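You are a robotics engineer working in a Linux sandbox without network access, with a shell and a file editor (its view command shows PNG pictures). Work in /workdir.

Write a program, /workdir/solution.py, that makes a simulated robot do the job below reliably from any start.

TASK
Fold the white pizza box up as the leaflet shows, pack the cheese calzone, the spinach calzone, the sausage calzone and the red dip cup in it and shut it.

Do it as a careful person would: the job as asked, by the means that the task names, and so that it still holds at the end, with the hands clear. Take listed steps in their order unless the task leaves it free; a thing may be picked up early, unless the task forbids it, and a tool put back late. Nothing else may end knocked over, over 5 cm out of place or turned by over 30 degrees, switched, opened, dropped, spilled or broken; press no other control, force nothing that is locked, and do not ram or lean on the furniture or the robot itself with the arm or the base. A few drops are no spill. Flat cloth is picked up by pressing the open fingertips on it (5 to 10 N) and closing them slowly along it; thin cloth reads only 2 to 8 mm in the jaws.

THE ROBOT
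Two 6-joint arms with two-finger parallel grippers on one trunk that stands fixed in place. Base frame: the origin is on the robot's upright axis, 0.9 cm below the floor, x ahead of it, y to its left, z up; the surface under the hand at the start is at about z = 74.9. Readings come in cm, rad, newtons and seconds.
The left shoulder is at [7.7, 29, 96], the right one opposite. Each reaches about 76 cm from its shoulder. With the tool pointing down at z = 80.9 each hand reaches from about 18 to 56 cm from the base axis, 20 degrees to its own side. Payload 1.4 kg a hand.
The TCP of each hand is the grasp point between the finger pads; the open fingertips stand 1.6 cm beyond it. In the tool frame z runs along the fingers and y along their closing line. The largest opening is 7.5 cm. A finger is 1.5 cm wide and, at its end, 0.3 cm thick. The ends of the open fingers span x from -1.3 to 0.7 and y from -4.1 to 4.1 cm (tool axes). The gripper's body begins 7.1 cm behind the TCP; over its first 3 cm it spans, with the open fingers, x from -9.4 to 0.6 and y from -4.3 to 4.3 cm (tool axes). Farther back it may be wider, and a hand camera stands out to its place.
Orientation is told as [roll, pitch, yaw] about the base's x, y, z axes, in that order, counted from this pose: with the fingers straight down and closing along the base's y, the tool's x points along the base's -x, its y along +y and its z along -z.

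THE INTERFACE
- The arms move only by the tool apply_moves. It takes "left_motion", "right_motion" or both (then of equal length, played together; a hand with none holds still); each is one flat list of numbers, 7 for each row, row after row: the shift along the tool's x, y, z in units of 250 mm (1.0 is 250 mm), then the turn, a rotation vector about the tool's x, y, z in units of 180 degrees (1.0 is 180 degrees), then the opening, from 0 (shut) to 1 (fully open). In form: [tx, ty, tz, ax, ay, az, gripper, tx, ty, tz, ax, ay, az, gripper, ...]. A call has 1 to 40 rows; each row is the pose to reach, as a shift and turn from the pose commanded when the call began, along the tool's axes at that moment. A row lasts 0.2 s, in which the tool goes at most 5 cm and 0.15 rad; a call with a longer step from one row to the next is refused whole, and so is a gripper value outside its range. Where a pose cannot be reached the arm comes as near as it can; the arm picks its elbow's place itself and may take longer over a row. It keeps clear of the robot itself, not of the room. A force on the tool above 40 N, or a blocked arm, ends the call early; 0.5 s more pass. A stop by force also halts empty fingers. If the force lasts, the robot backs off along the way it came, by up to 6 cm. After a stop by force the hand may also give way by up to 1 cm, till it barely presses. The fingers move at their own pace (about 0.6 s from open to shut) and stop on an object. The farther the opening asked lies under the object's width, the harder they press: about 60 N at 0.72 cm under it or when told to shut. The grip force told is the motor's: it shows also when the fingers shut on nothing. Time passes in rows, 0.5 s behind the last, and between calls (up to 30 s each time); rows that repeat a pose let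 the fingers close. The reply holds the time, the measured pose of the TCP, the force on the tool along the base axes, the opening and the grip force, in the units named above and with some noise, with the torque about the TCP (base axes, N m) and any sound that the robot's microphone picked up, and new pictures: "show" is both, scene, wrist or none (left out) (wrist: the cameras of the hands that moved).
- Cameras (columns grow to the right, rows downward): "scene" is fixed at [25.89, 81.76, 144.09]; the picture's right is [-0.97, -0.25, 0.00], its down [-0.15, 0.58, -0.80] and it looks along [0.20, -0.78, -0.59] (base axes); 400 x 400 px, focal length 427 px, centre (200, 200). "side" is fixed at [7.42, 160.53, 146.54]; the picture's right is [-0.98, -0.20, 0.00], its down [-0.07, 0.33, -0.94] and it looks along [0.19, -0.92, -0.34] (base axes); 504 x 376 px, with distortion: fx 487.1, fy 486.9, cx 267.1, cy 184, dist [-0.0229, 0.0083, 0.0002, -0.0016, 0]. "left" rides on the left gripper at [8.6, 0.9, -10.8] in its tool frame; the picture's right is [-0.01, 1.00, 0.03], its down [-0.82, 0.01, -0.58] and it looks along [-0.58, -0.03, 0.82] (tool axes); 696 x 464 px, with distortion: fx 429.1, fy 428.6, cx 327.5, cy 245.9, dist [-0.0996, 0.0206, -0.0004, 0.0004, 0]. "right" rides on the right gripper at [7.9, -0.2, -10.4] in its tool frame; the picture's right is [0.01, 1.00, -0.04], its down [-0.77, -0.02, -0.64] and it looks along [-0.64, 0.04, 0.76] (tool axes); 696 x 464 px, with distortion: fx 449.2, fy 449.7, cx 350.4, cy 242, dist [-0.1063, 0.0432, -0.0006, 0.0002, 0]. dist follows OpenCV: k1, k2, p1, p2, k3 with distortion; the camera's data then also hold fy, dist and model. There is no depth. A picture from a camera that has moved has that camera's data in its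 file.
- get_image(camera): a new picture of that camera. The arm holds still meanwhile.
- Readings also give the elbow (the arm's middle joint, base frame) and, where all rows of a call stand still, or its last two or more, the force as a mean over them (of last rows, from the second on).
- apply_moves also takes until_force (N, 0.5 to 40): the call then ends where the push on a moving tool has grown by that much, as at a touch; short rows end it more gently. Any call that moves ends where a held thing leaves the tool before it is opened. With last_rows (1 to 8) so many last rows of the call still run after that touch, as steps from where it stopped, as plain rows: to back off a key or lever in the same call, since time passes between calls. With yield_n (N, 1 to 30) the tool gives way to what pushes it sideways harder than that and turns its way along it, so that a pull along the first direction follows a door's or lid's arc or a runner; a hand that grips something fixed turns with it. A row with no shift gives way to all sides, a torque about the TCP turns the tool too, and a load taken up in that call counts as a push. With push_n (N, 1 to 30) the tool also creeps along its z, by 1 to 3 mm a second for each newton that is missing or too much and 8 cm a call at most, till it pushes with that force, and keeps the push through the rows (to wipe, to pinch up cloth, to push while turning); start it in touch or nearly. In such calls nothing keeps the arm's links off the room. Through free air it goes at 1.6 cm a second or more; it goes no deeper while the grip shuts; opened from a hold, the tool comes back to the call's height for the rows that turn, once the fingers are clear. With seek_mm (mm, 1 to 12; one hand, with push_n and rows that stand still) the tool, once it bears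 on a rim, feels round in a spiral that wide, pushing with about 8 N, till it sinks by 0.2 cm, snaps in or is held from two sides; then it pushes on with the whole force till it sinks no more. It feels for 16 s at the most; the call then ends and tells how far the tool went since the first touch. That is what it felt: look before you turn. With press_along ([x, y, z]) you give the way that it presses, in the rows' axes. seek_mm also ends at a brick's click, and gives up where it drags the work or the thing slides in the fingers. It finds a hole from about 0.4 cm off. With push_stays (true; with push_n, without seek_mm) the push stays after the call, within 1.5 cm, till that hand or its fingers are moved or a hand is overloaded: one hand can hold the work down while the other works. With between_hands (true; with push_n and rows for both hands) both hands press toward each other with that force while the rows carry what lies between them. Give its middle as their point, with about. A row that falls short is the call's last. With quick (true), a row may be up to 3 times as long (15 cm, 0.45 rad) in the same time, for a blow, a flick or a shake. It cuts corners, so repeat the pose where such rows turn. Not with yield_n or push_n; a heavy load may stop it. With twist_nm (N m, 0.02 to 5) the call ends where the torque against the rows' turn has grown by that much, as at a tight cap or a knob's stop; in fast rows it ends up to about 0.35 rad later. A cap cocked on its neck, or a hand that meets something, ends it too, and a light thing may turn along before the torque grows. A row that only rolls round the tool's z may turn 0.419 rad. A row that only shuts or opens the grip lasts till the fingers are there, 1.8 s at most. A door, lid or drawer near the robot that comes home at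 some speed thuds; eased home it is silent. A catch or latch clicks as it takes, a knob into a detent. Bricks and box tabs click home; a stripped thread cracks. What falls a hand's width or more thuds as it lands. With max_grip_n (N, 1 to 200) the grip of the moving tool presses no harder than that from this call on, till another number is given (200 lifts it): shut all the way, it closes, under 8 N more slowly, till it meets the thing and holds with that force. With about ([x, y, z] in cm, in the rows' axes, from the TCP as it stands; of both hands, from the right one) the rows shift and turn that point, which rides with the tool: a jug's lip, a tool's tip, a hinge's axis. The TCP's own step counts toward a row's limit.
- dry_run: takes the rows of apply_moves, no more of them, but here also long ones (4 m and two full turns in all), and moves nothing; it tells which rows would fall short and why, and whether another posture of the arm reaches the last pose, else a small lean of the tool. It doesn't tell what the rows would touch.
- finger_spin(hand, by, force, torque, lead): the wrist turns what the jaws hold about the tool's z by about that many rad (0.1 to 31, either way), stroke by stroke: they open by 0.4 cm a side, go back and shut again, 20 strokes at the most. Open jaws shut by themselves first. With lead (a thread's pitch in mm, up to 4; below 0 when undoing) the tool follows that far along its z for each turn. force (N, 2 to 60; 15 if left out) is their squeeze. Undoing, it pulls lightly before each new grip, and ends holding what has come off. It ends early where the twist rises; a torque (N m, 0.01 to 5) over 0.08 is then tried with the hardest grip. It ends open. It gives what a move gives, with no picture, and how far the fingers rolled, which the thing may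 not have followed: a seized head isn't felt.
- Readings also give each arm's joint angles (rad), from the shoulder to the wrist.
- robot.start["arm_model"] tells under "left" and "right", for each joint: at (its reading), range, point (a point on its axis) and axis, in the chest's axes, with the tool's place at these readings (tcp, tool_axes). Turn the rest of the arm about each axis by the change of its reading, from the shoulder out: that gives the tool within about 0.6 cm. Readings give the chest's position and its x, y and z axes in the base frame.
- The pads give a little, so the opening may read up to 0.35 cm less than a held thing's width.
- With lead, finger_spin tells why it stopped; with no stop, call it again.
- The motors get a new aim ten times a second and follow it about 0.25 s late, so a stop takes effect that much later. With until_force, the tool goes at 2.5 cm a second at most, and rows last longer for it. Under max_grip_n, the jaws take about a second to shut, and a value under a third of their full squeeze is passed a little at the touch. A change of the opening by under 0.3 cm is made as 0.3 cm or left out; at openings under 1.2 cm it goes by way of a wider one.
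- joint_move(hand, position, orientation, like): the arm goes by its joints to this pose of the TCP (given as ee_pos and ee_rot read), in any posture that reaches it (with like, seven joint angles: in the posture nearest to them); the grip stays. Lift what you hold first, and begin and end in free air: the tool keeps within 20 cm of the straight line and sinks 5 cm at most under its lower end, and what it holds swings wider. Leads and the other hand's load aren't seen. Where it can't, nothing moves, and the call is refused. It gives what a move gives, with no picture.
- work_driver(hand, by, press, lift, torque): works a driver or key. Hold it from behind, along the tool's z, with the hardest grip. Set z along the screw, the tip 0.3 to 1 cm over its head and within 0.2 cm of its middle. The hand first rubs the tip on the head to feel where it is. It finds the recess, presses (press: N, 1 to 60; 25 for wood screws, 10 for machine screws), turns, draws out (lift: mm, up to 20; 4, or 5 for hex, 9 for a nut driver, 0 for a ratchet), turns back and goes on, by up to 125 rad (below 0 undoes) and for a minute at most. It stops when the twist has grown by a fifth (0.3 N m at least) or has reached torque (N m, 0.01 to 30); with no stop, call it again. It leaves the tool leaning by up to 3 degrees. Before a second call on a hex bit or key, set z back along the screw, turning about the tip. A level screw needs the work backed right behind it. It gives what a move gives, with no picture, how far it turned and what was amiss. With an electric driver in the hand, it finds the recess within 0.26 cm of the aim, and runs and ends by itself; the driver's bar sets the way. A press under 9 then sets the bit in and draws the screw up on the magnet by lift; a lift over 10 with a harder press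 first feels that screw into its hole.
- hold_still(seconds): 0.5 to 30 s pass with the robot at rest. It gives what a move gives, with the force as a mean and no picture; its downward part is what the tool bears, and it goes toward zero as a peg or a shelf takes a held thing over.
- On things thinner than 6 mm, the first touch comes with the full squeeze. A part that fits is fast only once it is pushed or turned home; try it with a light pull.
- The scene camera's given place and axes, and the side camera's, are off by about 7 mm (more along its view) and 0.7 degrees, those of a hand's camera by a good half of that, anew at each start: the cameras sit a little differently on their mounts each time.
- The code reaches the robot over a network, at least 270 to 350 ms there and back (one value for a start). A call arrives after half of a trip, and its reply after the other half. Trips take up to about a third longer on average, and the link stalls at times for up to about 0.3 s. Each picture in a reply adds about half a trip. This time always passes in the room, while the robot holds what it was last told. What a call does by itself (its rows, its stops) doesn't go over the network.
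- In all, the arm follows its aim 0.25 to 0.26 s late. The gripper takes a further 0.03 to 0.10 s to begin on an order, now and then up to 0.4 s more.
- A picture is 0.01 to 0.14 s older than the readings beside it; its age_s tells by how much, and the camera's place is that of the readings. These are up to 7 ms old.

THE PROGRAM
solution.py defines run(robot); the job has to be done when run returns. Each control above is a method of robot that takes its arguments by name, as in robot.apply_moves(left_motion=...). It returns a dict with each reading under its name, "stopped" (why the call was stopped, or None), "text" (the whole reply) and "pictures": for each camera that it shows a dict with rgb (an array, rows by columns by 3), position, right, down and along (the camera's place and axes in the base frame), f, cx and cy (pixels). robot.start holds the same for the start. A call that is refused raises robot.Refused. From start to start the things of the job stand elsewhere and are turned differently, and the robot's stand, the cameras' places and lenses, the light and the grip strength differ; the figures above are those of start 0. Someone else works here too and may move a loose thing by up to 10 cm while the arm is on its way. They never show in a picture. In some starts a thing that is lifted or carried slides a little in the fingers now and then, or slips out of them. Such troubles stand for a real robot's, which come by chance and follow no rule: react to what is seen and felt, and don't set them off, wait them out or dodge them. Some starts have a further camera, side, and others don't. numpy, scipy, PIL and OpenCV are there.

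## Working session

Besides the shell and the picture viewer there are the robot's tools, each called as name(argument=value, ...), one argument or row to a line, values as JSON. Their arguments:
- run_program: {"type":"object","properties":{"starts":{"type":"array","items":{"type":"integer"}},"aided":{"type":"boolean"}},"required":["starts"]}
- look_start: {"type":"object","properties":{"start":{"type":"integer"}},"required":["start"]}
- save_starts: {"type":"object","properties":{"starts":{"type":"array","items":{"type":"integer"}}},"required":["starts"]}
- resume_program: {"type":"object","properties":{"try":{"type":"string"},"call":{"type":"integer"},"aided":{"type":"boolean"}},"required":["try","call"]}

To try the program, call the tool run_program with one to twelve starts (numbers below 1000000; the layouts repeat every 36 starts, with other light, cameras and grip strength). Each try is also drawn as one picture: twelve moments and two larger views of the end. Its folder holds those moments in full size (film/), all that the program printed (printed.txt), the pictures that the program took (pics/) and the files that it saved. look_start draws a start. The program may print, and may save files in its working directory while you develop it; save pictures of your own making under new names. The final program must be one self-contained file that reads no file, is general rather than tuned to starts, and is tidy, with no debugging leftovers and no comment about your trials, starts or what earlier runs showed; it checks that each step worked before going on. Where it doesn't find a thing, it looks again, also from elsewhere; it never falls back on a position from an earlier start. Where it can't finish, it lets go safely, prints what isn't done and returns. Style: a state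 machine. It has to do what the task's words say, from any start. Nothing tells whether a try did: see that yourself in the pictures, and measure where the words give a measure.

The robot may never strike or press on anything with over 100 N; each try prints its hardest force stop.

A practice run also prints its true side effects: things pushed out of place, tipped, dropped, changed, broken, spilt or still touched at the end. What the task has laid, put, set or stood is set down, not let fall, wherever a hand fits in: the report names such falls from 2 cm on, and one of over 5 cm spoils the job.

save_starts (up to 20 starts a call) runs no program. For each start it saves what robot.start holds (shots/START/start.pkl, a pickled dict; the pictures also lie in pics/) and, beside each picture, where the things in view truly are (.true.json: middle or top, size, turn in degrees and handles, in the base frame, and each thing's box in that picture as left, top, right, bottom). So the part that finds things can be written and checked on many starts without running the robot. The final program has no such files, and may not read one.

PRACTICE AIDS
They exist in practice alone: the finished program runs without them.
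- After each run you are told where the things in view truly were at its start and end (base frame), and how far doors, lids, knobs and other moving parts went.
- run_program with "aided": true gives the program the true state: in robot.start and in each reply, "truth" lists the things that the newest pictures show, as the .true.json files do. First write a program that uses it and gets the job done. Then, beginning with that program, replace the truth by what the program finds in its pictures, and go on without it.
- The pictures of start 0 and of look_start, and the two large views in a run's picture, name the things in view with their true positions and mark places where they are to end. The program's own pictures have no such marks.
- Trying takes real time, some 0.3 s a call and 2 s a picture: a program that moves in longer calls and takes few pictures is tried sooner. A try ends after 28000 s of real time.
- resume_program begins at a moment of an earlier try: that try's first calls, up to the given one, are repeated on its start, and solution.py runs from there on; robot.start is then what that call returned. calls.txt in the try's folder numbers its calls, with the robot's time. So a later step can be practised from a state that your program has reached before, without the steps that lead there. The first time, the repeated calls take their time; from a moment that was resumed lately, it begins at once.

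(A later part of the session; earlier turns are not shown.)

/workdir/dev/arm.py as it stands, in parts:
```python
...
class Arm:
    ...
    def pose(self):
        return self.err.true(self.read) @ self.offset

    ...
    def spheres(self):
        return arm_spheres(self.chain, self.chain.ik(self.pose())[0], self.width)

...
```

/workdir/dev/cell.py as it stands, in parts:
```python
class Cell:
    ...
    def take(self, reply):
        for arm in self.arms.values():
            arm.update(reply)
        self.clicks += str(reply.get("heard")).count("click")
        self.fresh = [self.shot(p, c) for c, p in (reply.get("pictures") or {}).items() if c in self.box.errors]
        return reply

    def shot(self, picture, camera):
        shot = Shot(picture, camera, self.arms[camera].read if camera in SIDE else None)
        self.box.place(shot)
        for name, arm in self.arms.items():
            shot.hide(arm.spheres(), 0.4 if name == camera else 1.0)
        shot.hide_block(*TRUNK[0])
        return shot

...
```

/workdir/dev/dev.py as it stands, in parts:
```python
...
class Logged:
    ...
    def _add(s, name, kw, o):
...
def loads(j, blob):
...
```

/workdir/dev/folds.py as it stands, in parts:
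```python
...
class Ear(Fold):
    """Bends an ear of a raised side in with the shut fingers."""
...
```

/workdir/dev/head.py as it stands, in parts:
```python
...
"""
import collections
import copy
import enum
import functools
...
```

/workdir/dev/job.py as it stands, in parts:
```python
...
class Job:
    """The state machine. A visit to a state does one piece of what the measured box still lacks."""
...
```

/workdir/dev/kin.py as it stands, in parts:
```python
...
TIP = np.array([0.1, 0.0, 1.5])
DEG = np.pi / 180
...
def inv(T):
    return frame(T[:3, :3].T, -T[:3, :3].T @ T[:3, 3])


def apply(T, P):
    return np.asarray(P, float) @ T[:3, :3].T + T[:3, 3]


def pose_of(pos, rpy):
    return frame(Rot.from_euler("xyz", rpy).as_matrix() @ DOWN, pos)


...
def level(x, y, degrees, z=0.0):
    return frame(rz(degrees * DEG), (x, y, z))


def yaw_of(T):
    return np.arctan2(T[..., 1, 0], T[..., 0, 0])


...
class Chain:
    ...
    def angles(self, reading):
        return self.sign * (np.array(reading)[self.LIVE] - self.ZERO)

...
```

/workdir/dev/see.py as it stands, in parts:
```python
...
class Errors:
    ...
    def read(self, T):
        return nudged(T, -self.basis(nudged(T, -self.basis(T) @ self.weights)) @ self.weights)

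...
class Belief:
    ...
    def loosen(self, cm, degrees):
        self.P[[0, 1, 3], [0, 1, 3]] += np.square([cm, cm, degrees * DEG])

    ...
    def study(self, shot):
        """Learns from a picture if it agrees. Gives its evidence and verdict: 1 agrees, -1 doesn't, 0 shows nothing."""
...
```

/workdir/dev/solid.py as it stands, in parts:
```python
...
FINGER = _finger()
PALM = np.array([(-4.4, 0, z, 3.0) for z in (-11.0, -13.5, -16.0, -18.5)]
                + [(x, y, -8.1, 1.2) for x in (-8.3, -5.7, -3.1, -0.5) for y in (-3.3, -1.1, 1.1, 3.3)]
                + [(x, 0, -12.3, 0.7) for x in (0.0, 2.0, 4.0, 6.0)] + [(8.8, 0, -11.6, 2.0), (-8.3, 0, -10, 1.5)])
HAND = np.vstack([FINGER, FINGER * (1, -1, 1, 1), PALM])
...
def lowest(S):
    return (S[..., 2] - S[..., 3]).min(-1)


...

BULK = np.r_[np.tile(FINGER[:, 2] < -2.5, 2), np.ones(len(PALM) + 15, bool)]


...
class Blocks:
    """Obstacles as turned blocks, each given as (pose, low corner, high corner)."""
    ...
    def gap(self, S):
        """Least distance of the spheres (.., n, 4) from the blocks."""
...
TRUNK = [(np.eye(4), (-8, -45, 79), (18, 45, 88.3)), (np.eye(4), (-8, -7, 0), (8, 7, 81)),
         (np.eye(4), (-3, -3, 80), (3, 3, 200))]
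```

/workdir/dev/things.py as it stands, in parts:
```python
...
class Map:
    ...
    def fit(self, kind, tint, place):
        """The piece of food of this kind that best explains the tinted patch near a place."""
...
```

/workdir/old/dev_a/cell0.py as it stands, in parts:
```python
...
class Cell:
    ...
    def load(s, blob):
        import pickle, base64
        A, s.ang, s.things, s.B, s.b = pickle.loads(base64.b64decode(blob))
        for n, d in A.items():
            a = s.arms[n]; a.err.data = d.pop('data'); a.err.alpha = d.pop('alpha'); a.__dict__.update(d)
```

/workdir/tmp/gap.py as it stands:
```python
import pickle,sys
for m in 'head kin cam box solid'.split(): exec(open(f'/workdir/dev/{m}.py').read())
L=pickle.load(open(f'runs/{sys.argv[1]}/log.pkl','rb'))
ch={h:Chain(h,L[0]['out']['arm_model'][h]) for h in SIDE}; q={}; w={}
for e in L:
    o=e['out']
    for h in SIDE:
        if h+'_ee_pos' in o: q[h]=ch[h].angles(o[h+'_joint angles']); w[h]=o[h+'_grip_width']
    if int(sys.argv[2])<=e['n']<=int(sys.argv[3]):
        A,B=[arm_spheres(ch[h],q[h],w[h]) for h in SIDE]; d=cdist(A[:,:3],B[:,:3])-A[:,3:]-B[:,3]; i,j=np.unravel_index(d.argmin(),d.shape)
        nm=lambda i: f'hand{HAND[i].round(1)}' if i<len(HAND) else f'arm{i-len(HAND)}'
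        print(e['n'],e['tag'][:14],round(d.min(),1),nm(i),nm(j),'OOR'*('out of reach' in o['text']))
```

```bash
cd /workdir && cat dev/cam.py tools/util.py | head -100; cat > tools/rp.py <<'E'
"""replay helpers: J=at(RUN,n) gives the job with the state saved at or before n; shots(n) pictures of call n"""
import pickle,glob,sys,types
for m in 'head kin cam box solid see things arm cell plan folds lid pack job dev'.split(): exec(open(f'/workdir/dev/{m}.py').read())
def out(n):
    o=dict(L[n-L[0]['n']]['out']) if L[1]['n']==L[0]['n']+1 else dict(next(e for e in L if e['n']==n)['out'])
    o['pictures']={c:{**p,'rgb':cv2.imdecode(p['png'],1)[:,:,::-1].copy()} for c,p in o['pictures'].items()}; return o
def at(run,n):
    global L,R,J
    L=pickle.load(open(glob.glob(f'/workdir/runs/{run}*')[0]+'/log.pkl','rb'))
    R=Logged(types.SimpleNamespace(start=out(L[0]['n']),Refused=KeyError)); J=Job(R)
    loads(J,[e for e in L if 'state' in e and e['n']<=n][-1]['state'])
    for e in L:
        if e['n']<=n: R._add('x',{}, {**e['out'],'pictures':{}})
    return J
def shots(n): J.cell.take(out(n)); return J.cell.fresh
def draw(shot,fit):
    im=shot.rgb[:,:,::-1].copy()
    for uv,p in zip(fit['seen'].uv,fit['picks']):
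        for q in uv[::2]: cv2.circle(im,tuple(int(round(v)) for v in q),1,(0,200,0) if p else (0,0,255),-1)
    return im
E
cat > tmp/m1.py <<'E'
exec(open('/workdir/tools/rp.py').read())
ims=[]
for run,n,name in (('072_start22',151,'side+'),('072_start26',61,'side+'),('072_start26',79,'side+')):
    c=at(run,n).cell; s=shots(n)[0]; c.box.loosen(.8,1.2); c.box.doubt[name]=5
    F=[c.box.fit(s,{**c.ang,name:a}) for a in np.linspace(0,115,18)]
    print(run,n,R.tru[name],[(round(f['angles'][name]),round(f['evidence'])) for f in F])
    ims.append(np.hstack([draw(s,max(F,key=lambda f:f['evidence'])),draw(s,c.box.fit(s,{**c.ang,name:R.tru[name]}))]))
cv2.imwrite('tmp/a.png',cv2.resize(np.vstack(ims),None,fx=.8,fy=.8,interpolation=cv2.INTER_AREA))
E
python3 tmp/m1.py
```

```text
class Shot:
    """A picture with its lens and the camera's pose (columns: right, down, along)."""

    def __init__(self, pic, camera, read=None):
        self.rgb = np.ascontiguousarray(pic["rgb"])
        self.K = np.array([[pic["f"], 0, pic["cx"] - 0.5], [0, pic.get("fy", pic["f"]), pic["cy"] - 0.5], [0, 0, 1]])
        self.dist = np.array(pic.get("dist", np.zeros(5)), float)
        u, _, vt = np.linalg.svd(np.array([pic["right"], pic["down"], pic["along"]], float).T)
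        self.T = frame(u @ vt, pic["position"])
        self.size = np.array(self.rgb.shape[1::-1])
        self.grey = cv2.cvtColor(self.rgb, cv2.COLOR_RGB2GRAY).astype(np.float32)
        self.light = np.log(cv2.GaussianBlur(self.grey, (0, 0), 0.7) + 40)
        self.hidden = np.zeros_like(self.grey)
        self.camera, self.read = camera, self.T if read is None else read
        self.mount = inv(self.read) @ self.T

    def hide(self, spheres, margin):
        """Marks what these spheres cover."""
        C = apply(inv(self.T), spheres[:, :3])
        for (u, v), c, r in zip(self.pixels(C), C, spheres[:, 3] + margin):
            if c[2] > r + 2 and np.hypot(*c[:2]) < 1.25 * c[2] + r:
                cv2.circle(self.hidden, (int(u), int(v)), int(self.K[0, 0] * r * np.linalg.norm(c) / c[2] ** 2), 1, -1)

    def hide_block(self, T, low, high):
        P = apply(T, np.stack(np.meshgrid(*np.linspace(low, high, 6).T), -1).reshape(-1, 3))
        uv = self.project(P)
        uv = uv[(np.abs(uv - self.size / 2) < 1.3 * self.K[0, 0]).all(1)]
        if len(uv) > 2:
            cv2.fillConvexPoly(self.hidden, cv2.convexHull(uv.astype(np.int32)), 1)

    def pixels(self, C):
        """Pixels of points given in the camera's own frame; far outside for what is out of view."""
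        z = np.maximum(C[..., 2], 1e-3)
        x, y = C[..., 0] / z, C[..., 1] / z
        k1, k2, p1, p2, k3 = self.dist
        r = np.minimum(x * x + y * y, 1.6)
        s = 1 + r * (k1 + r * (k2 + r * k3))
        u = x * s + 2 * p1 * x * y + p2 * (r + 2 * x * x)
        v = y * s + p1 * (r + 2 * y * y) + 2 * p2 * x * y
        uv = np.stack([self.K[0, 0] * u + self.K[0, 2], self.K[1, 1] * v + self.K[1, 2]], -1)
        return np.where(C[..., 2:] > 0.5, np.clip(uv, -9e3, 9e3), -9e3)

    def project(self, P, T=None):
        return self.pixels(apply(inv(self.T if T is None else T), P))

    def rays(self, uv, T=None):
        xy = cv2.undistortPoints(np.asarray(uv, float).reshape(-1, 1, 2), self.K, self.dist)[:, 0]
        return np.c_[xy, np.ones(len(xy))] @ (self.T if T is None else T)[:3, :3].T

    def on_level(self, uv, z, T=None):
        T = self.T if T is None else T
        d = self.rays(uv, T)
        return T[:3, 3] + d * ((z - T[2, 3]) / np.minimum(d[:, 2], -1e-3))[:, None]

    def inside(self, uv, margin=2):
        return ((uv > margin) & (uv < self.size - 1 - margin)).all(-1)


def sample(image, uv):
    uv = np.asarray(uv, np.float32)
    return cv2.remap(image, uv[..., 0], uv[..., 1], cv2.INTER_LINEAR, borderMode=cv2.BORDER_REPLICATE)
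import json,glob,pickle,numpy as np,cv2
np.set_printoptions(precision=3,suppress=True,linewidth=200)
def truth(i):
    T={}
    for f in glob.glob(f'/workdir/shots/{i}/pics/*.true.json'):
        for t in json.load(open(f))['things']: T[t['name']]=t
    return T
def start(i): return pickle.load(open(f'/workdir/shots/{i}/start.pkl','rb'))
def loadpic(f):
    c=json.load(open(f[:-4]+'.json'))
    for k in ('position','right','down','along','dist'):
        if k in c: c[k]=np.array(c[k],float)
    c['rgb']=cv2.imread(f)[:,:,::-1].copy()
    return c
def proj(c,P):
    P=np.asarray(P,float)-c['position']
    z=P@c['along']; x=P@c['right']/z; y=P@c['down']/z
    if 'dist' in c:
        k1,k2,p1,p2,k3=c['dist']; r=x*x+y*y; s=1+k1*r+k2*r*r+k3*r**3
        x,y=x*s+2*p1*x*y+p2*(r+2*x*x),y*s+p1*(r+2*y*y)+2*p2*x*y
    return np.stack([c['f']*x+c['cx'],c.get('fy',c['f'])*y+c['cy']],-1)
def Rz(a): return np.array([[np.cos(a),-np.sin(a),0],[np.sin(a),np.cos(a),0],[0,0,1]])
def rect(c,centre,yaw,s=20,xr=(-20,20),yr=(-26,45)):
    X,Y=np.meshgrid(np.arange(xr[0],xr[1],1/s),np.arange(yr[0],yr[1],1/s),indexing='ij')
    P=np.stack([X,Y,0*X],-1)@Rz(yaw).T+centre
    uv=proj(c,P).astype(np.float32)
    return cv2.remap(c['rgb'][:,:,::-1].copy(),uv[...,0]-0.5,uv[...,1]-0.5,cv2.INTER_CUBIC)
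def loadlog(d):
    L=pickle.load(open(d+'/log.pkl','rb'))
    for e in L:
        for p in e['out']['pictures'].values():
            p['rgb']=cv2.imdecode(p.pop('png'),1)[:,:,::-1].copy()
    return L
def lastrun(k=1):
    return sorted(glob.glob('/workdir/runs/*'),key=lambda s:int(s.split('/')[-1].split('_')[0]))[-k]
072_start22 151 72.8 [(0, 13), (7, 15), (14, 15), (20, 52), (27, 52), (34, 52), (40, 51), (51, 45), (55, 51), (56, 47), (74, 46), (74, 41), (74, 33), (88, 21), (95, 21), (101, 26), (108, 24), (115, 24)]
072_start26 61 67.5 [(2, 10), (8, 9), (15, 28), (21, 30), (29, 28), (37, 39), (40, 40), (47, 37), (52, 37), (53, 35), (74, 33), (81, 21), (75, 20), (75, 25), (93, 5), (101, 7), (108, 7), (114, 7)]
072_start26 79 78.6 [(0, -1), (7, -1), (13, -1), (20, 21), (27, 21), (34, 23), (41, 23), (47, 25), (54, 25), (64, 26), (64, 24), (87, 24), (85, 15), (85, 15), (86, 14), (86, 11), (108, 2), (114, 1)]
```

View /workdir/tmp/a.png

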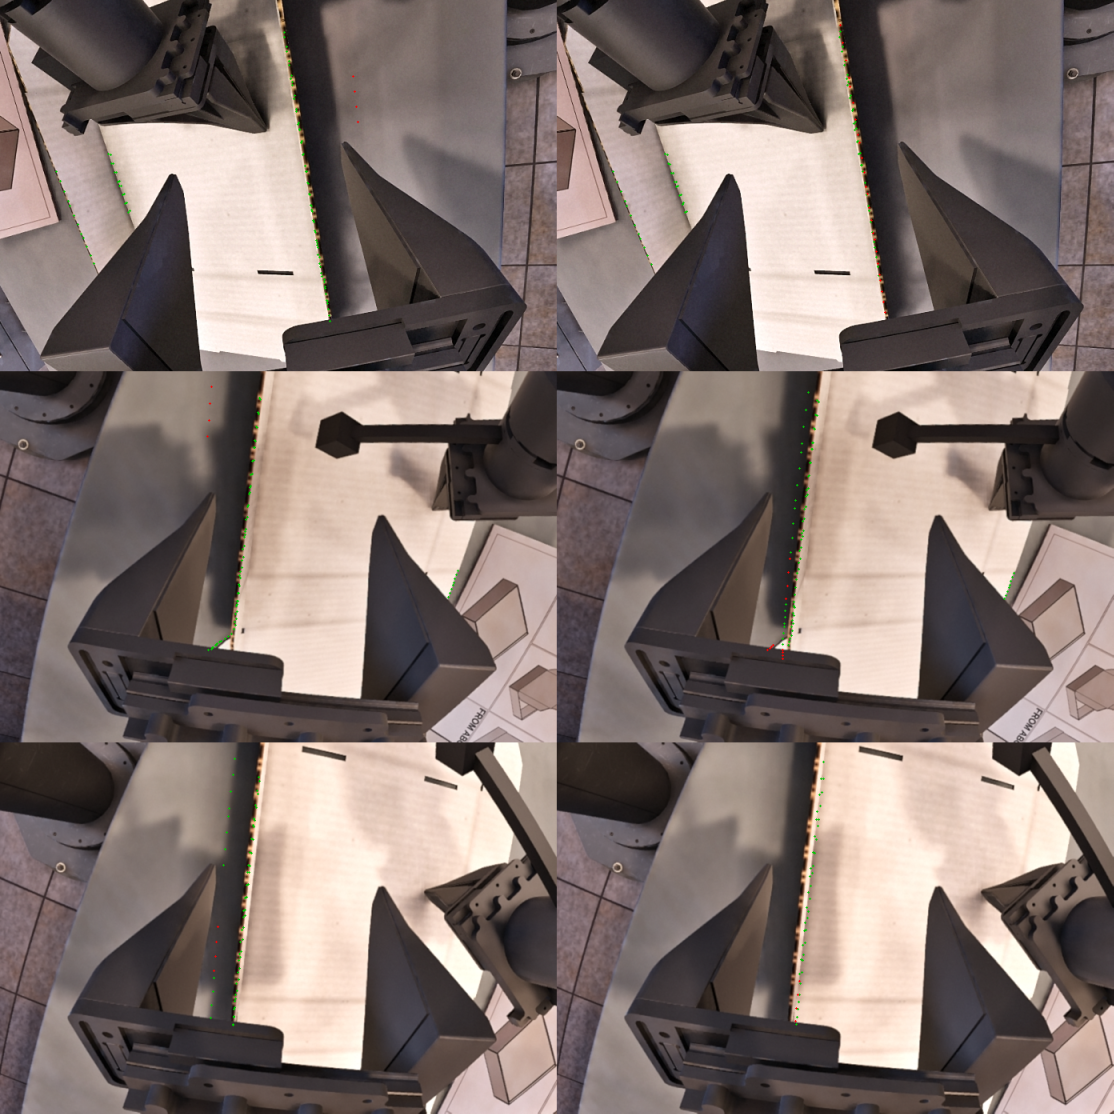

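```bash
cd /workdir && cat > tmp/m1.py <<'E'
exec(open('/workdir/tools/rp.py').read())
import time
for run,a,b,name in (('072_start22',123,136,'side+'),('072_start22',91,104,'side+'),('072_start18',145,158,'side-'),('072_start18',289,301,'front ear+')):
    c=at(run,b-1).cell; S=[s for n in range(a,b+1) for s in shots(n)]; c.box.loosen(2,3); c.box.doubt[name]=5
    print(run,name,R.tru[name],[s.camera for s in S])
    for sub in (S[-1:],S[::-1]):
        res=[]; t=time.time()
        for g in np.linspace(0,112,15):
            K=copy.deepcopy(c.box); K.angles[name]=g; e=sum(K.study(copy.copy(s))[0] for s in sub); res.append(f'{K.angles[name]:.0f}:{e:.0f}')
        print('  ',*res,f'{time.time()-t:.1f}s')
E
python3 tmp/m1.py; cat > tmp/h1.py <<'E'
exec(open('/workdir/tools/rp.py').read())
for run,a,b,h in (('072_start26',43,61,'left'),('072_start18',59,73,'right'),('072_start18',109,122,'right'),('072_start22',82,90,'left'),('072_start22',108,122,'left'),('072_start22',140,151,'right'),('072_start22',190,201,'right'),('072_start22',290,326,'right')):
    at(run,a); p=[]
    for n in (a,(a+b)//2,b-1,b):
        o=L[n]['out']; t=next(t for e in L[n::-1] for t in e['out'].get('truth',[]) if t['name']=='white pizza box')
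        p.append((apply(pose_of(o[h+'_ee_pos'],o[h+'_ee_rot']),TIP),level(*t['centre'][:2],t['yaw'],t['centre'][2])))
    k=apply(inv(p[0][1]),p[0][0])
    print(run,a,*[f"| h{(x-p[0][0])[:2].round(1)} b{(apply(B,k)-p[0][0])[:2].round(1)} {yaw_of(inv(p[0][1])@B)/DEG:.0f}" for x,B in p[1:]])
E
python3 tmp/h1.py
```

```text
072_start22 side+ 72.8 ['left', 'right', 'scene']
   -22:241 -22:232 16:201 22:213 35:229 42:228 46:232 72:231 73:237 73:239 74:238 75:233 96:191 104:191 112:191 0.4s
   -22:612 -21:603 16:593 22:604 33:644 49:659 49:665 71:664 71:668 72:669 72:668 72:663 82:557 82:573 111:543 1.2s
072_start22 side+ 16.9 ['left', 'right', 'scene']
   9:236 11:238 14:238 12:281 36:267 45:269 48:270 50:269 52:266 53:261 54:254 83:234 96:184 104:184 112:185 0.4s
   17:743 18:744 18:745 18:781 19:759 24:684 45:675 48:673 50:671 51:665 53:659 80:642 80:595 80:588 112:546 1.3s
072_start18 side- 76.3 ['left', 'right', 'scene']
   0:63 8:63 17:118 25:120 41:132 44:138 62:130 74:153 75:150 75:155 75:156 76:157 96:125 104:117 112:117 0.3s
   -4:357 -4:354 18:430 26:431 40:466 42:471 72:497 76:559 76:556 76:560 76:563 76:564 76:521 121:486 121:488 1.1s
072_start18 front ear+ 71.2 ['left', 'right', 'scene']
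   4:47 8:50 16:68 31:76 30:83 40:37 48:32 58:65 64:26 72:63 80:50 88:50 96:50 104:50 112:50 0.6s
   4:-65 8:-11 16:-23 31:-27 30:-17 43:417 46:415 58:-32 71:417 72:-24 80:-2 88:-3 96:-10 104:-20 112:-19 1.8s
072_start26 43 | h[ 0.7 -0.1] b[0.4 0. ] -0 | h[2.1 1.2] b[0.5 0.1] -0 | h[2.1 1.3] b[0.5 0.1] -0
072_start18 59 | h[0. 0.] b[-0.  0.] 0 | h[0. 0.] b[-0.  0.] 0 | h[0. 0.] b[-0.  0.] 0
072_start18 109 | h[0.1 0. ] b[ 0.2 -0. ] 0 | h[0.  0.1] b[ 0.2 -0. ] 0 | h[0.  0.1] b[ 0.2 -0. ] 0
072_start22 82 | h[0. 0.] b[0. 0.] 0 | h[0. 0.] b[-0.   0.1] 1 | h[0. 0.] b[-0.   0.1] 1
072_start22 108 | h[ 0.1 -0. ] b[-0.  0.] 0 | h[0.1 0. ] b[0.1 0. ] 0 | h[ 0.1 -0. ] b[0.1 0. ] 0
072_start22 140 | h[0. 0.] b[-0.  0.] 0 | h[0.2 0. ] b[0.1 0. ] 0 | h[0.1 0. ] b[0.2 0. ] 0
072_start22 190 | h[0.1 0. ] b[-0. -0.] 0 | h[0.1 0. ] b[-0. -0.] 0 | h[0.1 0. ] b[-0. -0.] 0
072_start22 290 | h[-0.   0.1] b[ 0.  -0.1] -0 | h[-0.   0.2] b[ 0.3 -0. ] 1 | h[-0.   0.2] b[ 0.3 -0. ] 1
```

```bash
cd /workdir && python3 tmp/gap.py 072_start26 50 61; python3 tmp/gap.py 072_start18 141 144;  python3 tools/lg.py 072_start18 137 144 'front ear-' side-; python3 tools/lg.py 072_start18 36 43 side+; grep -n "^4[0-3]" runs/072_start18/calls.txt | cut -c1-200; cat dev/kin.py | sed -n 75,176p
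```

```text
50 through<swing< 2.1 hand[  8.8   0.  -11.6   2. ] hand[0.5 0.2 1.3 0.2] 
51 through<swing< 2.5 hand[  8.8   0.  -11.6   2. ] hand[0.5 0.2 1.3 0.2] 
52 through<swing< 2.6 hand[  8.8   0.  -11.6   2. ] hand[ 0.5 -0.2  1.3  0.2] 
53 through<swing< 1.7 hand[  8.8   0.  -11.6   2. ] hand[ 0.5 -0.2  1.3  0.2] 
54 through<swing< 1.4 hand[  8.8   0.  -11.6   2. ] hand[ 0.5 -0.2  1.3  0.2] 
55 through<swing< 1.6 hand[  8.8   0.  -11.6   2. ] hand[ 0.5 -0.2  1.3  0.2] 
56 through<swing< 1.5 hand[  8.8   0.  -11.6   2. ] hand[ 0.5 -0.2  1.3  0.2] 
57 through<swing< 1.5 hand[  8.8   0.  -11.6   2. ] hand[ 0.5 -0.2  1.3  0.2] 
58 through<swing< 1.6 hand[  8.8   0.  -11.6   2. ] hand[ 0.5 -0.2  1.3  0.2] 
59 through<swing< 1.7 hand[  8.8   0.  -11.6   2. ] hand[ 0.5 -0.2  1.3  0.2] 
60 through<swing< 1.8 hand[  8.8   0.  -11.6   2. ] hand[ 0.5 -0.2  1.3  0.2] 
61 line<work<side 6.6 hand[  8.8   0.  -11.6   2. ] hand[0.5 0.2 1.3 0.2] 
141 go<approach<wo 28.7 hand[  8.8   0.  -11.6   2. ] arm13 
142 line<work<ears 28.7 hand[  8.8   0.  -11.6   2. ] arm13 
143 through<swing< 28.7 hand[  8.8   0.  -11.6   2. ] arm13 
144 resume<through 28.6 hand[  8.8   0.  -11.6   2. ] arm13 
137 l go<park 13.2,-26.8,20.8 F -3,-2,1 w7.5 g0 box 0.0,0.0 0  -1 76 
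138 r go<approach 6.6,25.0,6.3 F 4,2,1 w0.0 g41 box 0.0,0.0 0  -1 76 
139 r line<press 6.9,25.4,-0.2 F 1,-0,3 w0.0 g41 box 0.0,0.0 0  -1 76 
140 r bear<press 7.2,25.6,-0.5 F -1,-2,20 w0.0 g41 box 0.0,0.0 0  -1 76 
141 l go<approach -15.3,-14.0,4.8 F 9,2,0 w0.0 g41 box 0.0,0.0 0  -1 76 
142 l line<work -14.6,-13.8,0.3 F -0,-1,2 w0.0 g41 box 0.0,0.0 0  -1 76 
143 l through<swing -14.3,-13.8,-0.0 F 0,1,0 w0.0 g0 box 0.0,0.0 0  -1 76 stopped in row 2 (left hand): the force on the tool passed its limit a
144 r resume<through 7.1,25.5,-0.5 F -0,0,25 w0.0 g41 box 0.0,0.0 0  -1 76 
36 l line<work 12.3,0.4,2.9 F -0,0,3 w7.5 g0 box 0.0,0.0 0  0 
37 l settle<work 12.4,0.3,3.0 F -4,1,-2 w7.5 g0 box 0.0,0.0 0  0 
38 l line<work 12.7,0.1,1.1 F 3,-3,14 w7.5 g0 box 0.0,0.0 0  0 
39 l bear<work 12.7,-0.0,1.1 F 1,0,9 w7.5 g0 box 0.0,0.0 0  0 
40 l work<sides 12.8,-0.1,1.1 F 4,-0,9 w6.28 g4 box 0.0,0.0 0  0 
41 l bear<work 13.4,-0.4,0.8 F -2,3,21 w6.28 g4 box 0.0,0.0 0  -0 
42 l jaws<work 13.4,-0.4,0.8 F 1,3,22 w6.19 g10 box 0.0,0.0 0  0 
43 l through<work 13.5,-0.4,0.8 F -1,2,26 w6.16 g10 box 0.0,0.0 0  -0 
40:40 158.8 s apply_moves
41:41 160.4 s apply_moves
42:42 167.3 s apply_moves
43:43 168.3 s apply_moves
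400:400 1024.6 s apply_moves
401:401 1026.3 s apply_moves
402:402 1028.9 s apply_moves
403:403 1031.4 s apply_moves
404:404 1033.0 s apply_moves
405:405 1036.1 s apply_moves
406:406 1039.2 s apply_moves
407:407 1041.6 s apply_moves
408:408 1044.6 s apply_moves
409:409 1047.1 s apply_moves
410:410 1050.2 s apply_moves
411:411 1051.8 s apply_moves
412:412 1053.7 s apply_moves
413:413 1056.1 s apply_moves
414:414 1056.7 s get_image
415:415 1060.1 s apply_moves
416:416 1063.8 s apply_moves
417:417 1066.5 s apply_moves
418:418 1069.1 s apply_moves
419:419 1070.4 s apply_moves
420:420 1074.0 s apply_moves
421:421 1076.5 s apply_moves
422:422 1078.3 s apply_moves
423:423 1080.8 s apply_moves
424:424 1084.0 s apply_moves
425:425 1086.7 s apply_moves
426:426 1088.3 s apply_moves
427:427 1091.2 s apply_moves
428:428 1093.3 s apply_moves
429:429 1094.5 s apply_moves
430:430 1096.1 s apply_moves
431:431 1097.6 s apply_moves
432:432 1099.2 s apply_moves
433:433 1100.8 s apply_moves
434:434 1102.2 s apply_moves
435:435 1104.2 s apply_moves
436:436 1106.2 s apply_moves
437:437 1108.0 s apply_moves
438:438 1109.7 s apply_moves
439:439 1111.8 s apply_moves

def above(T, height):
    return shift(0, 0, height) @ T


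def level(x, y, degrees, z=0.0):
    return frame(rz(degrees * DEG), (x, y, z))


def yaw_of(T):
    return np.arctan2(T[..., 1, 0], T[..., 0, 0])


def between(A, B, t):
    return frame(A[:3, :3] @ rot(t * rotvec(A[:3, :3].T @ B[:3, :3])), A[:3, 3] + t * (B[:3, 3] - A[:3, 3]))


def apart(A, B):
    """Distance and angle between two poses."""
    return np.linalg.norm(A[:3, 3] - B[:3, 3]), np.arccos(np.clip((np.sum(A[:3, :3] * B[:3, :3]) - 1) / 2, -1, 1))


def cross(a, b):
    return np.array([a[1] * b[2] - a[2] * b[1], a[2] * b[0] - a[0] * b[2], a[0] * b[1] - a[1] * b[0]])


def aim(place, along, camera, point=TIP):
    """Tool pose that has its point at place, its fingers along one direction and its camera toward another."""
    z = unit(along)
    y = unit(cross(z, camera))
    R = np.array([cross(y, z), y, z]).T
    return frame(R, np.asarray(place, float) - R @ point)


class Chain:
    """Kinematics of one arm. Angles are kept as for the right arm; the left one's are mirrored."""

    UPPER, FORE, LINK = 26.4, np.array([24.5, 6.0]), 7.4
    WRIST = np.array([-4.4, 0.0, -16.63])
    FLANGE = np.array([[0.0, 0, 1], [0, 1, 0], [-1, 0, 0]])
    LIVE = [0, 1, 3, 4, 5, 6]
    ZERO = np.array([0, 0, 0, 0, np.pi / 2, 0])

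    def __init__(self, name, model):
        s = -SIDE[name]
        self.sign = np.array([s, 1, 1, 1, s, s])
        self.base = np.array([6.0, 30.0 * SIDE[name], 96.0])
        ends = self.sign * (np.array(model["range"])[self.LIVE].T - self.ZERO)
        self.low, self.high = ends.min(0), ends.max(0)

    def angles(self, reading):
        return self.sign * (np.array(reading)[self.LIVE] - self.ZERO)

    def reading(self, q):
        return np.insert(q * self.sign + self.ZERO, 2, 0.0)

    def joints(self, q):
        """Points on the six axes, the axes, and the tool's pose, for joint angles (.., 6)."""
        q = np.moveaxis(q, -1, 0)
        A = spin(Z, q[0])
        y = A[..., 1]
        shoulder = self.base + 2.0 * A[..., 0]
        elbow = shoulder + self.UPPER * (A @ spin(Y, q[1]))[..., 2]
        B = A @ spin(Y, q[1] + q[2] - np.pi / 2)
        pitch = elbow + B @ (self.FORE[0], 0, self.FORE[1])
        C = B @ spin(Y, q[3])
        wrist = pitch + self.LINK * C[..., 0]
        D = C @ spin(Z, -q[4])
        T = np.zeros(q.shape[1:] + (4, 4))
        T[..., :3, :3] = D @ spin(X, q[5]) @ self.FLANGE
        T[..., :3, 3] = wrist - T[..., :3, :3] @ self.WRIST
        T[..., 3, 3] = 1
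        points = np.stack([self.base + 0 * y, shoulder, elbow, pitch, wrist, wrist], -2)
        return points, np.stack([A[..., 2], y, y, y, -C[..., 2], D[..., 0]], -2), T

    def fk(self, q):
        return self.joints(q)[2]

    def jacobian(self, q):
        P, A, T = self.joints(q)
        return np.vstack([np.cross(A, T[:3, 3] - P).T, A.T])

    def ik(self, T):
        """Joint angles for tool poses (.., 4, 4), and how far (rad) they stay inside their ranges."""
        R = T[..., :3, :3]
        x, y, z = np.moveaxis(T[..., :3, 3] + R @ self.WRIST - self.base, -1, 0)
        q0 = np.arctan2(y, x)
        M = R @ self.FLANGE.T
        c, s = np.cos(q0)[..., None], np.sin(q0)[..., None]
        ahead, aside = c * M[..., 0, :] + s * M[..., 1, :], c * M[..., 1, :] - s * M[..., 0, :]
        phi = np.arctan2(-M[..., 2, 0], ahead[..., 0])
        r = np.hypot(x, y) - 2.0 - self.LINK * np.cos(phi)
        h = z + self.LINK * np.sin(phi)
        fore = np.hypot(*self.FORE)
        c = (r * r + h * h - self.UPPER ** 2 - fore ** 2) / (2 * self.UPPER * fore)
        bend = np.arccos(np.clip(c, -1, 1))
        q1 = np.arctan2(r, h) - np.arctan2(fore * np.sin(bend), self.UPPER + fore * np.cos(bend))
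        q2 = bend + np.arctan2(self.FORE[1], self.FORE[0])
        q = np.stack([q0, q1, q2, wrap(phi - q1 - q2 + np.pi / 2), -np.arcsin(np.clip(aside[..., 0], -1, 1)),
                      np.arctan2(-aside[..., 2], aside[..., 1])], -1)
        straight = (self.UPPER + fore - np.hypot(r, h) - 0.15) / 8
        return q, np.minimum(np.minimum(q - self.low, self.high - q).min(-1), straight)
```

```bash
cd /workdir && cat > tmp/h1.py <<'E'
exec(open('/workdir/tools/rp.py').read())
c=at('072_start18',38).cell
print(L[143]['out']['text'][:900]); print(L[43]['out']['text'][:600])
shots(38); a=c.arms['left']; S=a.spheres(); print(a.pose().round(2), a.q.round(2))
g=Blocks(TRUNK).gap(S[:,None]); print(g.min(),S[g.argmin()],g.argmin(),len(S), lowest(S)-c.table)
d=cdist(S[:-15,:3],S[-15:-3,:3])-S[:-15,3:]-S[-15:-3,3]; i,j=np.unravel_index(d.argmin(),d.shape); print(d.min(),HAND[i],j)
print(np.hypot(*(S[:-15,:2]-a.chain.base[:2]).T).min())
cv2.imwrite('tmp/a.png',shots(35)[0].rgb[:,:,::-1])
E
python3 tmp/h1.py
```

```text
clock: 416.3
left_ee_pos: [56.26, 32.07, 76.53]
left_ee_rot: [-0.063, 0.05, 1.647]
left_contact_force: [-0.1, -0.9, 0.1]
left_ft_torque: [-0.03, 0.0, 0.04]
left_grip_width: 0.0
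left_gripper_force: 0.1
left_joint angles: [-0.147, 1.068, 0.0, 1.084, 0.93, 1.517, 1.504]
left_elbow: [30.89, 33.69, 108.69]
right_ee_pos: [35.28, -7.37, 76.54]
right_ee_rot: [0.063, -0.003, -0.792]
right_contact_force: [0.9, -1.2, 5.7]
right_ft_torque: [-0.03, -0.04, -0.02]
right_grip_width: 0.0
right_gripper_force: 41.0
right_joint angles: [0.538, 0.628, 0.0, 1.915, 0.538, 1.56, 1.33]
right_elbow: [20.97, -21.0, 117.41]
left joints allow a turn about the tool's z of: [3.665, -0.524]
chest position: [-0.01, -0.01, 96.01]
chest axes: [[1.0, 0.0, 0.0001], [0.0, 1.0, 0.0], [-0.0001, 0.0, 1.0]]
stops so far: 1, the hardest at 40 N
stopped in row 2 (left hand): the force on the tool passed its limit at 40 N (the read
clock: 168.3
left_ee_pos: [27.48, 16.61, 76.84]
left_ee_rot: [0.035, -0.622, -1.499]
left_contact_force: [1.1, -1.7, 26.2]
left_ft_torque: [0.16, 0.05, -0.15]
left_grip_width: 6.16
left_gripper_force: 9.9
left_joint angles: [0.346, 0.192, 0.0, 2.677, -0.045, 1.026, -1.052]
left_elbow: [12.61, 27.6, 121.92]
left hand out of reach, approached as far as the arm can: row 1 (row 1: the arm would meet the robot's body; short by 0.6 cm and 0.035 rad)
right_ee_pos: [27.25, -44.63, 97.14]
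right_ee_rot: [-0.031, -0.223, -0.508]
right_contact_force: [3.5, -0.1, 0.4]
right_ft_torque: [-0.06, 0.0, -0.07]
r
[[-1.000e-02  1.000e+00  5.000e-02  2.748e+01]
 [ 8.600e-01  3.000e-02 -5.100e-01  1.724e+01]
 [-5.100e-01  4.000e-02 -8.600e-01  7.715e+01]
 [ 0.000e+00  0.000e+00  0.000e+00  1.000e+00]] [-0.37  0.18  2.66 -0.05  0.52  1.04]
3.2339303788004883 [22.33393038 19.78259224 82.3188663   1.1       ] 73 119 0.9160686734341965
3.2471214786949427 [ -4.4   0.  -18.5   3. ] 11
19.266361955978088
```

View /workdir/tmp/a.png

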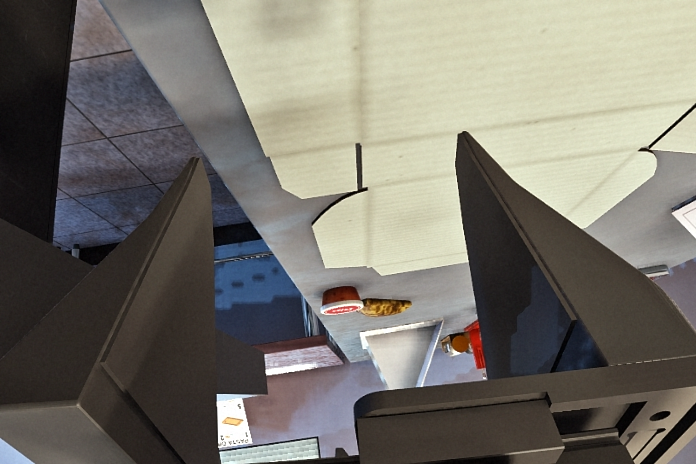

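```bash
cd /workdir && cat > tmp/h1.py <<'E'
exec(open('/workdir/tools/rp.py').read())
c=at('072_start18',142).cell
print(L[143]['out']['text'][860:1400])
for n in (142,143,182,183): print(n,L[n]['tag'],{k:v for k,v in L[n]['kw'].items() if 'motion' not in k}); print((np.reshape(L[n]['kw']['left_motion'],(-1,7))*[25,25,25,180,180,180,7.5]).round(1)[-4:], L[n]['out']['left_ee_pos'])
e=Ear(c,'front ear-',138)
for a in (-11,-2,8,17,30,45,60,90,120,138): print(a,apply(e.pose((0,0,270),a)[0],TIP).round(1))
E
python3 tmp/h1.py
```

```text
 tool passed its limit at 40 N (the readings are from after the stop); the commanded pose is now the measured one
142 line<work<ears {'show': 'none'}
[[-0.   0.8  3.8  0.1 -0.   0.1  0. ]
 [-0.   0.9  4.8  0.1 -0.   0.2  0. ]
 [ 0.   1.1  5.7  0.2 -0.   0.2  0. ]
 [ 0.   1.1  5.7  0.2 -0.   0.2  0. ]] [56.57, 32.11, 76.92]
143 through<swing<work<ears {'show': 'none'}
[[-0.5 -0.1 -3.3  3.6 -0.3  0.8  0. ]
 [-0.9  0.6 -3.5  3.6 -0.3  0.9  0. ]
 [-1.1  1.3 -3.7  3.6 -0.3  0.9  0. ]] [56.26, 32.07, 76.53]
182 settle<work<ears {'show': 'none'}
[[-0.1 -0.3  0.1  0.6 -0.3  0.1  0. ]
 [-0.1 -0.3  0.1  0.6 -0.3  0.1  0. ]] [27.59, 31.64, 76.48]
183 through<swing<work<ears {'show': 'none'}
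[[ 0.5  1.  -0.3 -5.3  0.6 -0.3  0. ]
 [-0.3  0.3 -0.5 -5.3  0.5  0.1  0. ]
 [-0.4 -0.4 -0.6 -5.3  0.5  0.1  0. ]] [29.59, 32.27, 76.87]
-11 [-13.8 -13.8   0.4]
-2 [-12.8 -14.2   0.6]
8 [-12.1 -14.5   0.8]
17 [-11.4 -14.7   1. ]
30 [-10.3 -14.7   1.3]
45 [ -9.  -14.2   1.8]
60 [ -8.  -13.4   2.3]
90 [ -6.8 -11.    3.1]
120 [-6.8 -8.7  3.2]
138 [-7.4 -7.4  3.1]
```

```bash
cd /workdir && cp -r dev old/dev_b && cat tools/ed.py && cat > tmp/e.py <<'E'
exec(open('/workdir/tools/ed.py').read())
sub('head','import collections\n','import collections\nimport contextlib\n')
sub('solid','''BULK = np.r_[np.tile(FINGER[:, 2] < -2.5, 2), np.ones(len(PALM) + 15, bool)]
''','''# Among an arm's spheres: all but the fingertips, and a few that mark its outline.
BULK = np.r_[HAND[:, 2] < -2.5, np.ones(15, bool)]
SPARSE = np.r_[[(cdist(HAND[k:k + 1, :3], HAND[:k, :3]) > 0).all() for k in range(len(HAND))], np.ones(15, bool)]
''')
E
python3 - <<'E'
for m in 'head kin cam box solid'.split(): exec(open(f'/workdir/dev/{m}.py').read())
print(len(FINGER),len(HAND)); print([(k,*HAND[k].round(1).tolist()) for k in range(len(FINGER)) if k==0 or k==len(FINGER)-1 or FINGER[k,2]!=FINGER[k-1,2] or FINGER[k,2]!=FINGER[k+1,2]])
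E
grep -n "spheres\b" dev/*.py | grep -v "^dev/solid" | cut -c1-160; cat dev/lid.py
```

```text
def sub(f,a,b):
    f='/workdir/dev/'+f+'.py'; s=open(f).read(); assert s.count(a)==1,(f,a,s.count(a)); open(f,'w').write(s.replace(a,b))
def cut(f,a,b,new):
    f='/workdir/dev/'+f+'.py'; s=open(f).read(); assert s.count(a)==1,(f,a,s.count(a)); i=s.index(a); j=s.index(b,i) if b else len(s); open(f,'w').write(s[:i]+new+s[j:])
39 104
[(0, 0.5, 0.2, 1.3, 0.2), (3, -0.2, 0.2, 1.3, 0.2), (4, 0.5, 0.2, 0.8, 0.2), (8, -0.6, 0.2, 0.8, 0.2), (9, 0.5, 0.2, 0.1, 0.2), (13, -1.1, 0.2, 0.1, 0.2), (14, 0.4, 0.3, -0.8, 0.3), (18, -1.9, 0.3, -0.8, 0.3), (19, 0.2, 0.4, -1.9, 0.4), (23, -2.8, 0.4, -1.9, 0.4), (24, 0.0, 0.6, -3.2, 0.6), (28, -4.2, 0.6, -3.2, 0.6), (29, -0.2, 0.8, -4.6, 0.8), (33, -6.6, 0.8, -4.6, 0.8), (34, -0.4, 1.1, -6.0, 1.1), (38, -8.3, 1.1, -6.0, 1.1)]
dev/arm.py:69:    def spheres(self):
dev/arm.py:70:        return arm_spheres(self.chain, self.chain.ik(self.pose())[0], self.width)
dev/cam.py:17:    def hide(self, spheres, margin):
dev/cam.py:18:        """Marks what these spheres cover."""
dev/cam.py:19:        C = apply(inv(self.T), spheres[:, :3])
dev/cam.py:20:        for (u, v), c, r in zip(self.pixels(C), C, spheres[:, 3] + margin):
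dev/cell.py:41:            shot.hide(arm.spheres(), 0.4 if name == camera else 1.0)
dev/cell.py:141:        other = arm.other.spheres()[BULK]
dev/cell.py:144:            S = arm_spheres(arm.chain, q, width)
dev/folds.py:172:    S = moved(frame(R), finger_spheres(0))
dev/folds.py:180:    hit = np.nonzero(Blocks([block]).gap(moved(T, finger_spheres(0)) + s[:, None, None] * np.r_[away, 0]) < 0)[0]
dev/folds.py:308:        high = lowest(moved(arm.pose(), finger_spheres(arm.width))) + 0.12 - cell.table
dev/job.py:68:    height = lowest(arm.spheres()) - cell.table
dev/pack.py:12:    out, hand = {}, hand_spheres(7.5)
dev/pack.py:30:    S = moved(inv(cell.B), food.spheres(0))
dev/pack.py:51:    swept = moved(np.array([between(cell.B, station, t) for t in (0, 0.5, 1)]), outline_spheres({})).reshape(-1, 4)
dev/pack.py:52:    others = np.vstack([f.spheres(cell.table) for f in cell.food if f is not food] + [swept[:1]])
dev/pack.py:117:        floor = lowest(moved(arm.pose(), finger_spheres(7.5))) + 0.1
dev/plan.py:1:Choice = collections.namedtuple("Choice", "score arm key poses spheres blockers")
dev/plan.py:60:        S = arm_spheres(arm.chain, Q[fit], self.widths)
dev/plan.py:68:            hit[np.nonzero(low)[0][gap_between(S[low][:, None], food.spheres(cell.table)) < self.margin], k] = True
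dev/plan.py:123:            places, spheres = np.array([h.poses[0, :3, 3] for h in helps]), np.array([h.spheres[0, 22::2] for h in helps])
dev/plan.py:128:                    gap = gap_between(spheres[fit], work.spheres[:, 22::2].reshape(-1, 4))
dev/plan.py:249:def outline_spheres(angles):
dev/plan.py:250:    """Small spheres along the edges of all panels, in the box frame."""
dev/plan.py:265:    outline = outline_spheres(cell.ang)
dev/plan.py:275:        gaps = [fixed.gap(swept) - 1] + [gap_between(swept, f.spheres(cell.table)) for f in loose]
dev/things.py:102:    def spheres(self, z):
dev/x2.py:7:            if m > .15 and Blocks(TRUNK).gap(arm_spheres(arm.chain, q, 7.5)) > 1.5: return T
dev/x2.py:12:        SR = arm_spheres(Rr.chain, Rr.q, Rr.width); n = 0
dev/x2.py:16:                q, m = L.chain.ik(T); s = arm_spheres(L.chain, q, 7.5); g = gap_between(s, SR)
class LidStep(Step):
    """Work on the lid, while the other hand holds the box by its front wall."""

    STATION = (40, 7, 178)

    def __init__(self, cell):
        super().__init__(cell, "back")
        self.helps = Ways(itertools.product(range(-40, 41, 10), (1, -1)), lambda fore, flip: 0.005 * abs(fore),
                          self.helping, 4, PANELS)

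    def helping(self, fore, flip):
        return [above(gripping(self.cell, "front", fore, flip, 0), z) for z in (0, 6)]

    def hold(self, choice):
        arm = choice.arm
        self.approach(arm, choice.poses[-1], 4)
        arm.line(self.cell.B @ choice.poses[-2], step=1)
        arm.settle(0.3)
        arm.jaws(0, 6, max_grip_n=20)
        if not 0.4 < arm.width < 1.8:
            raise Fault("the front wall is not between the fingers")
        self.cell.box.loosen(0.4, 1.5)


class LiftLid(LidStep):
    """Lifts the lid and the back wall by a wing, so that they stay high enough for a hand to get under them."""

    def __init__(self, cell):
        super().__init__(cell)
        self.ways = Ways(itertools.product((1, -1), (29, 26), (1, -1), (-20, 0), (0, 10, 20)),
                         lambda wing, y, flip, first, last: 0.02 * (29 - y) + 0.005 * (first - last + 40),
                         lambda *key: [above(self.pose(key, 0), 5)] + [self.pose(key, a) for a in (0, 22, 50)], 3.5, PANELS)

    def pose(self, key, angle):
        name = "wing+" if key[0] > 0 else "wing-"
        place = apply(unfold({"back": angle, name: 92})[name], (12.1 * key[0], key[1], 0))
        lean = np.interp(angle, (0, 50), key[3:])
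        return aim(place, (0, np.tan(lean * DEG), -1), (0, key[2], 0), np.array([0, 0, 0.8]))

    def work(self, arm, key, plan):
        cell = self.cell
        self.approach(arm, above(self.pose(key, lid_slope(cell)), 5), 3.5)
        start = lid_slope(cell)
        arm.line(cell.B @ self.pose(key, start), step=1)
        arm.settle(0.3)
        arm.jaws(0, 6, max_grip_n=8)
        if arm.width < 0.08:
            raise Fault("the wing is not between the fingers")
        for a, b in ((start, 50), (50, 30)):
            arm.line([cell.B @ self.pose(key, x) for x in np.linspace(a, b, 10)[1:]], step=2.5, loose=True)
        arm.jaws(3.5, max_grip_n=200)
        arm.rise(0, -6 * arm.pose()[:3, 2], show="wrist")
        self.review()
        arm.other.jaws(4, max_grip_n=200)
        arm.other.rise(6)

    def review(self, shots=None):
        self.cell.box.doubt["lid"] = 4
        self.cell.measure("back", 0, 35, shots)


def lid_slope(cell):
    return max(cell.ang["back"] + 0.75 * cell.ang["lid"], 0)


class ShutLid(LidStep):
    """Swings the lid over with shut fingers, tucks its flap in with the other hand and presses it home."""

    SHUT = {"back": 88.0, "lid": 90.0}

    def __init__(self, cell):
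        super().__init__(cell)
        self.start = start = float(np.clip(lid_slope(cell), 15, 45))

        def poses(*key):
            return [above(self.pose(key, a, out), z) for a, out, z in
                    ((start, 4, 5), (start, 4, 0), (60, 0, 0), (100, 0, 0), (140, 0, 0), (183, 0, 0))]

        self.ways = Ways(itertools.product(range(-30, 31, 10), (1, -1), (-4, 0, 4), (13, 11.5, 10)),
                         lambda fore, flip, u, reach: 0.004 * abs(fore) + 0.02 * abs(u) + 0.03 * (13 - reach),
                         poses, 0, PANELS)

    def helping(self, fore, flip):
        return [self.tucking(fore, flip, out) for out in (-0.2, 4)] + super().helping(fore, flip)

    def tucking(self, fore, flip, out):
        return crease("front") @ leaning(fore, flip, -40, (out, 0, 6.4))[0]

    def pose(self, key, angle, out=0.0):
        lean, back = np.interp(angle, (100, 180), (40, 15)), min(0.66 * angle, 90)
        P, reach = bent(back) @ shift(5.3, 0, 0) @ bent(angle - back), np.interp(angle, (70, 110), (15.8, key[3]))
        p = apply(P, (reach, 0, -0.3))
        if angle < 95 - lean:
            edge, along = apply(P, (20.3, 0, -0.3)), bent(95 - lean)[:3, 0]
            p = edge - along * min(20.3 - reach, edge[2] / along[2] - 1)
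        return self.C @ leaning(key[0], key[1], -lean, p + (out, key[2], 0))[0]

    def follow(self, arm, key, start, end, **options):
        angles = np.linspace(start, end, int(abs(end - start) / 5) + 2)[1:]
        arm.line([self.cell.B @ self.pose(key, a) for a in angles], **{"step": 2.5, **options})

    def work(self, arm, key, plan):
        cell, helper = self.cell, arm.other
        tucked, ready = plan.help.poses[:2]
        self.approach(arm, plan.work.poses[0], 0)
        arm.line([cell.B @ self.pose(key, self.start, out) for out in (4, 0)])
        self.follow(arm, key, self.start, 135)
        helper.jaws(4, max_grip_n=200)
        helper.line([above(helper.pose(), 3), shift(*3 * Z - 7 * cell.B[:3, 1]) @ helper.pose()])
        helper.line(cell.B @ ready, width=0)
        helper.settle(0.3)
        self.follow(arm, key, 135, 167)
        cell.ang.update(back=90, lid=75)
        arm.bear(-3 * Z, rows=2)
        helper.line(cell.B @ tucked, step=0.5)
        self.follow(arm, key, 170, 174, step=0.4, push=-3 * Z)
        helper.line(cell.B @ ready)
        for angle in (177, 180, 183):
            arm.accept()
            self.follow(arm, key, angle - 3, angle, step=0.4, push=-4 * Z)
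        arm.bear(-15 * Z)
        down = apply(inv(cell.B) @ arm.pose(), TIP)[2] < 6.4
        arm.accept()
        self.follow(arm, key, 180, 140)
        cell.ang.update(self.SHUT if down else {"back": 84, "lid": 62})

    def review(self, shots=None):
        guesses = [(0, 0), (20, 0), (35, 5), (50, 15), (65, 30), (80, 45), (84, 62), (88, 76)]
        self.cell.choose([self.SHUT] + [dict(zip(self.SHUT, guess)) for guess in guesses], shots)
```

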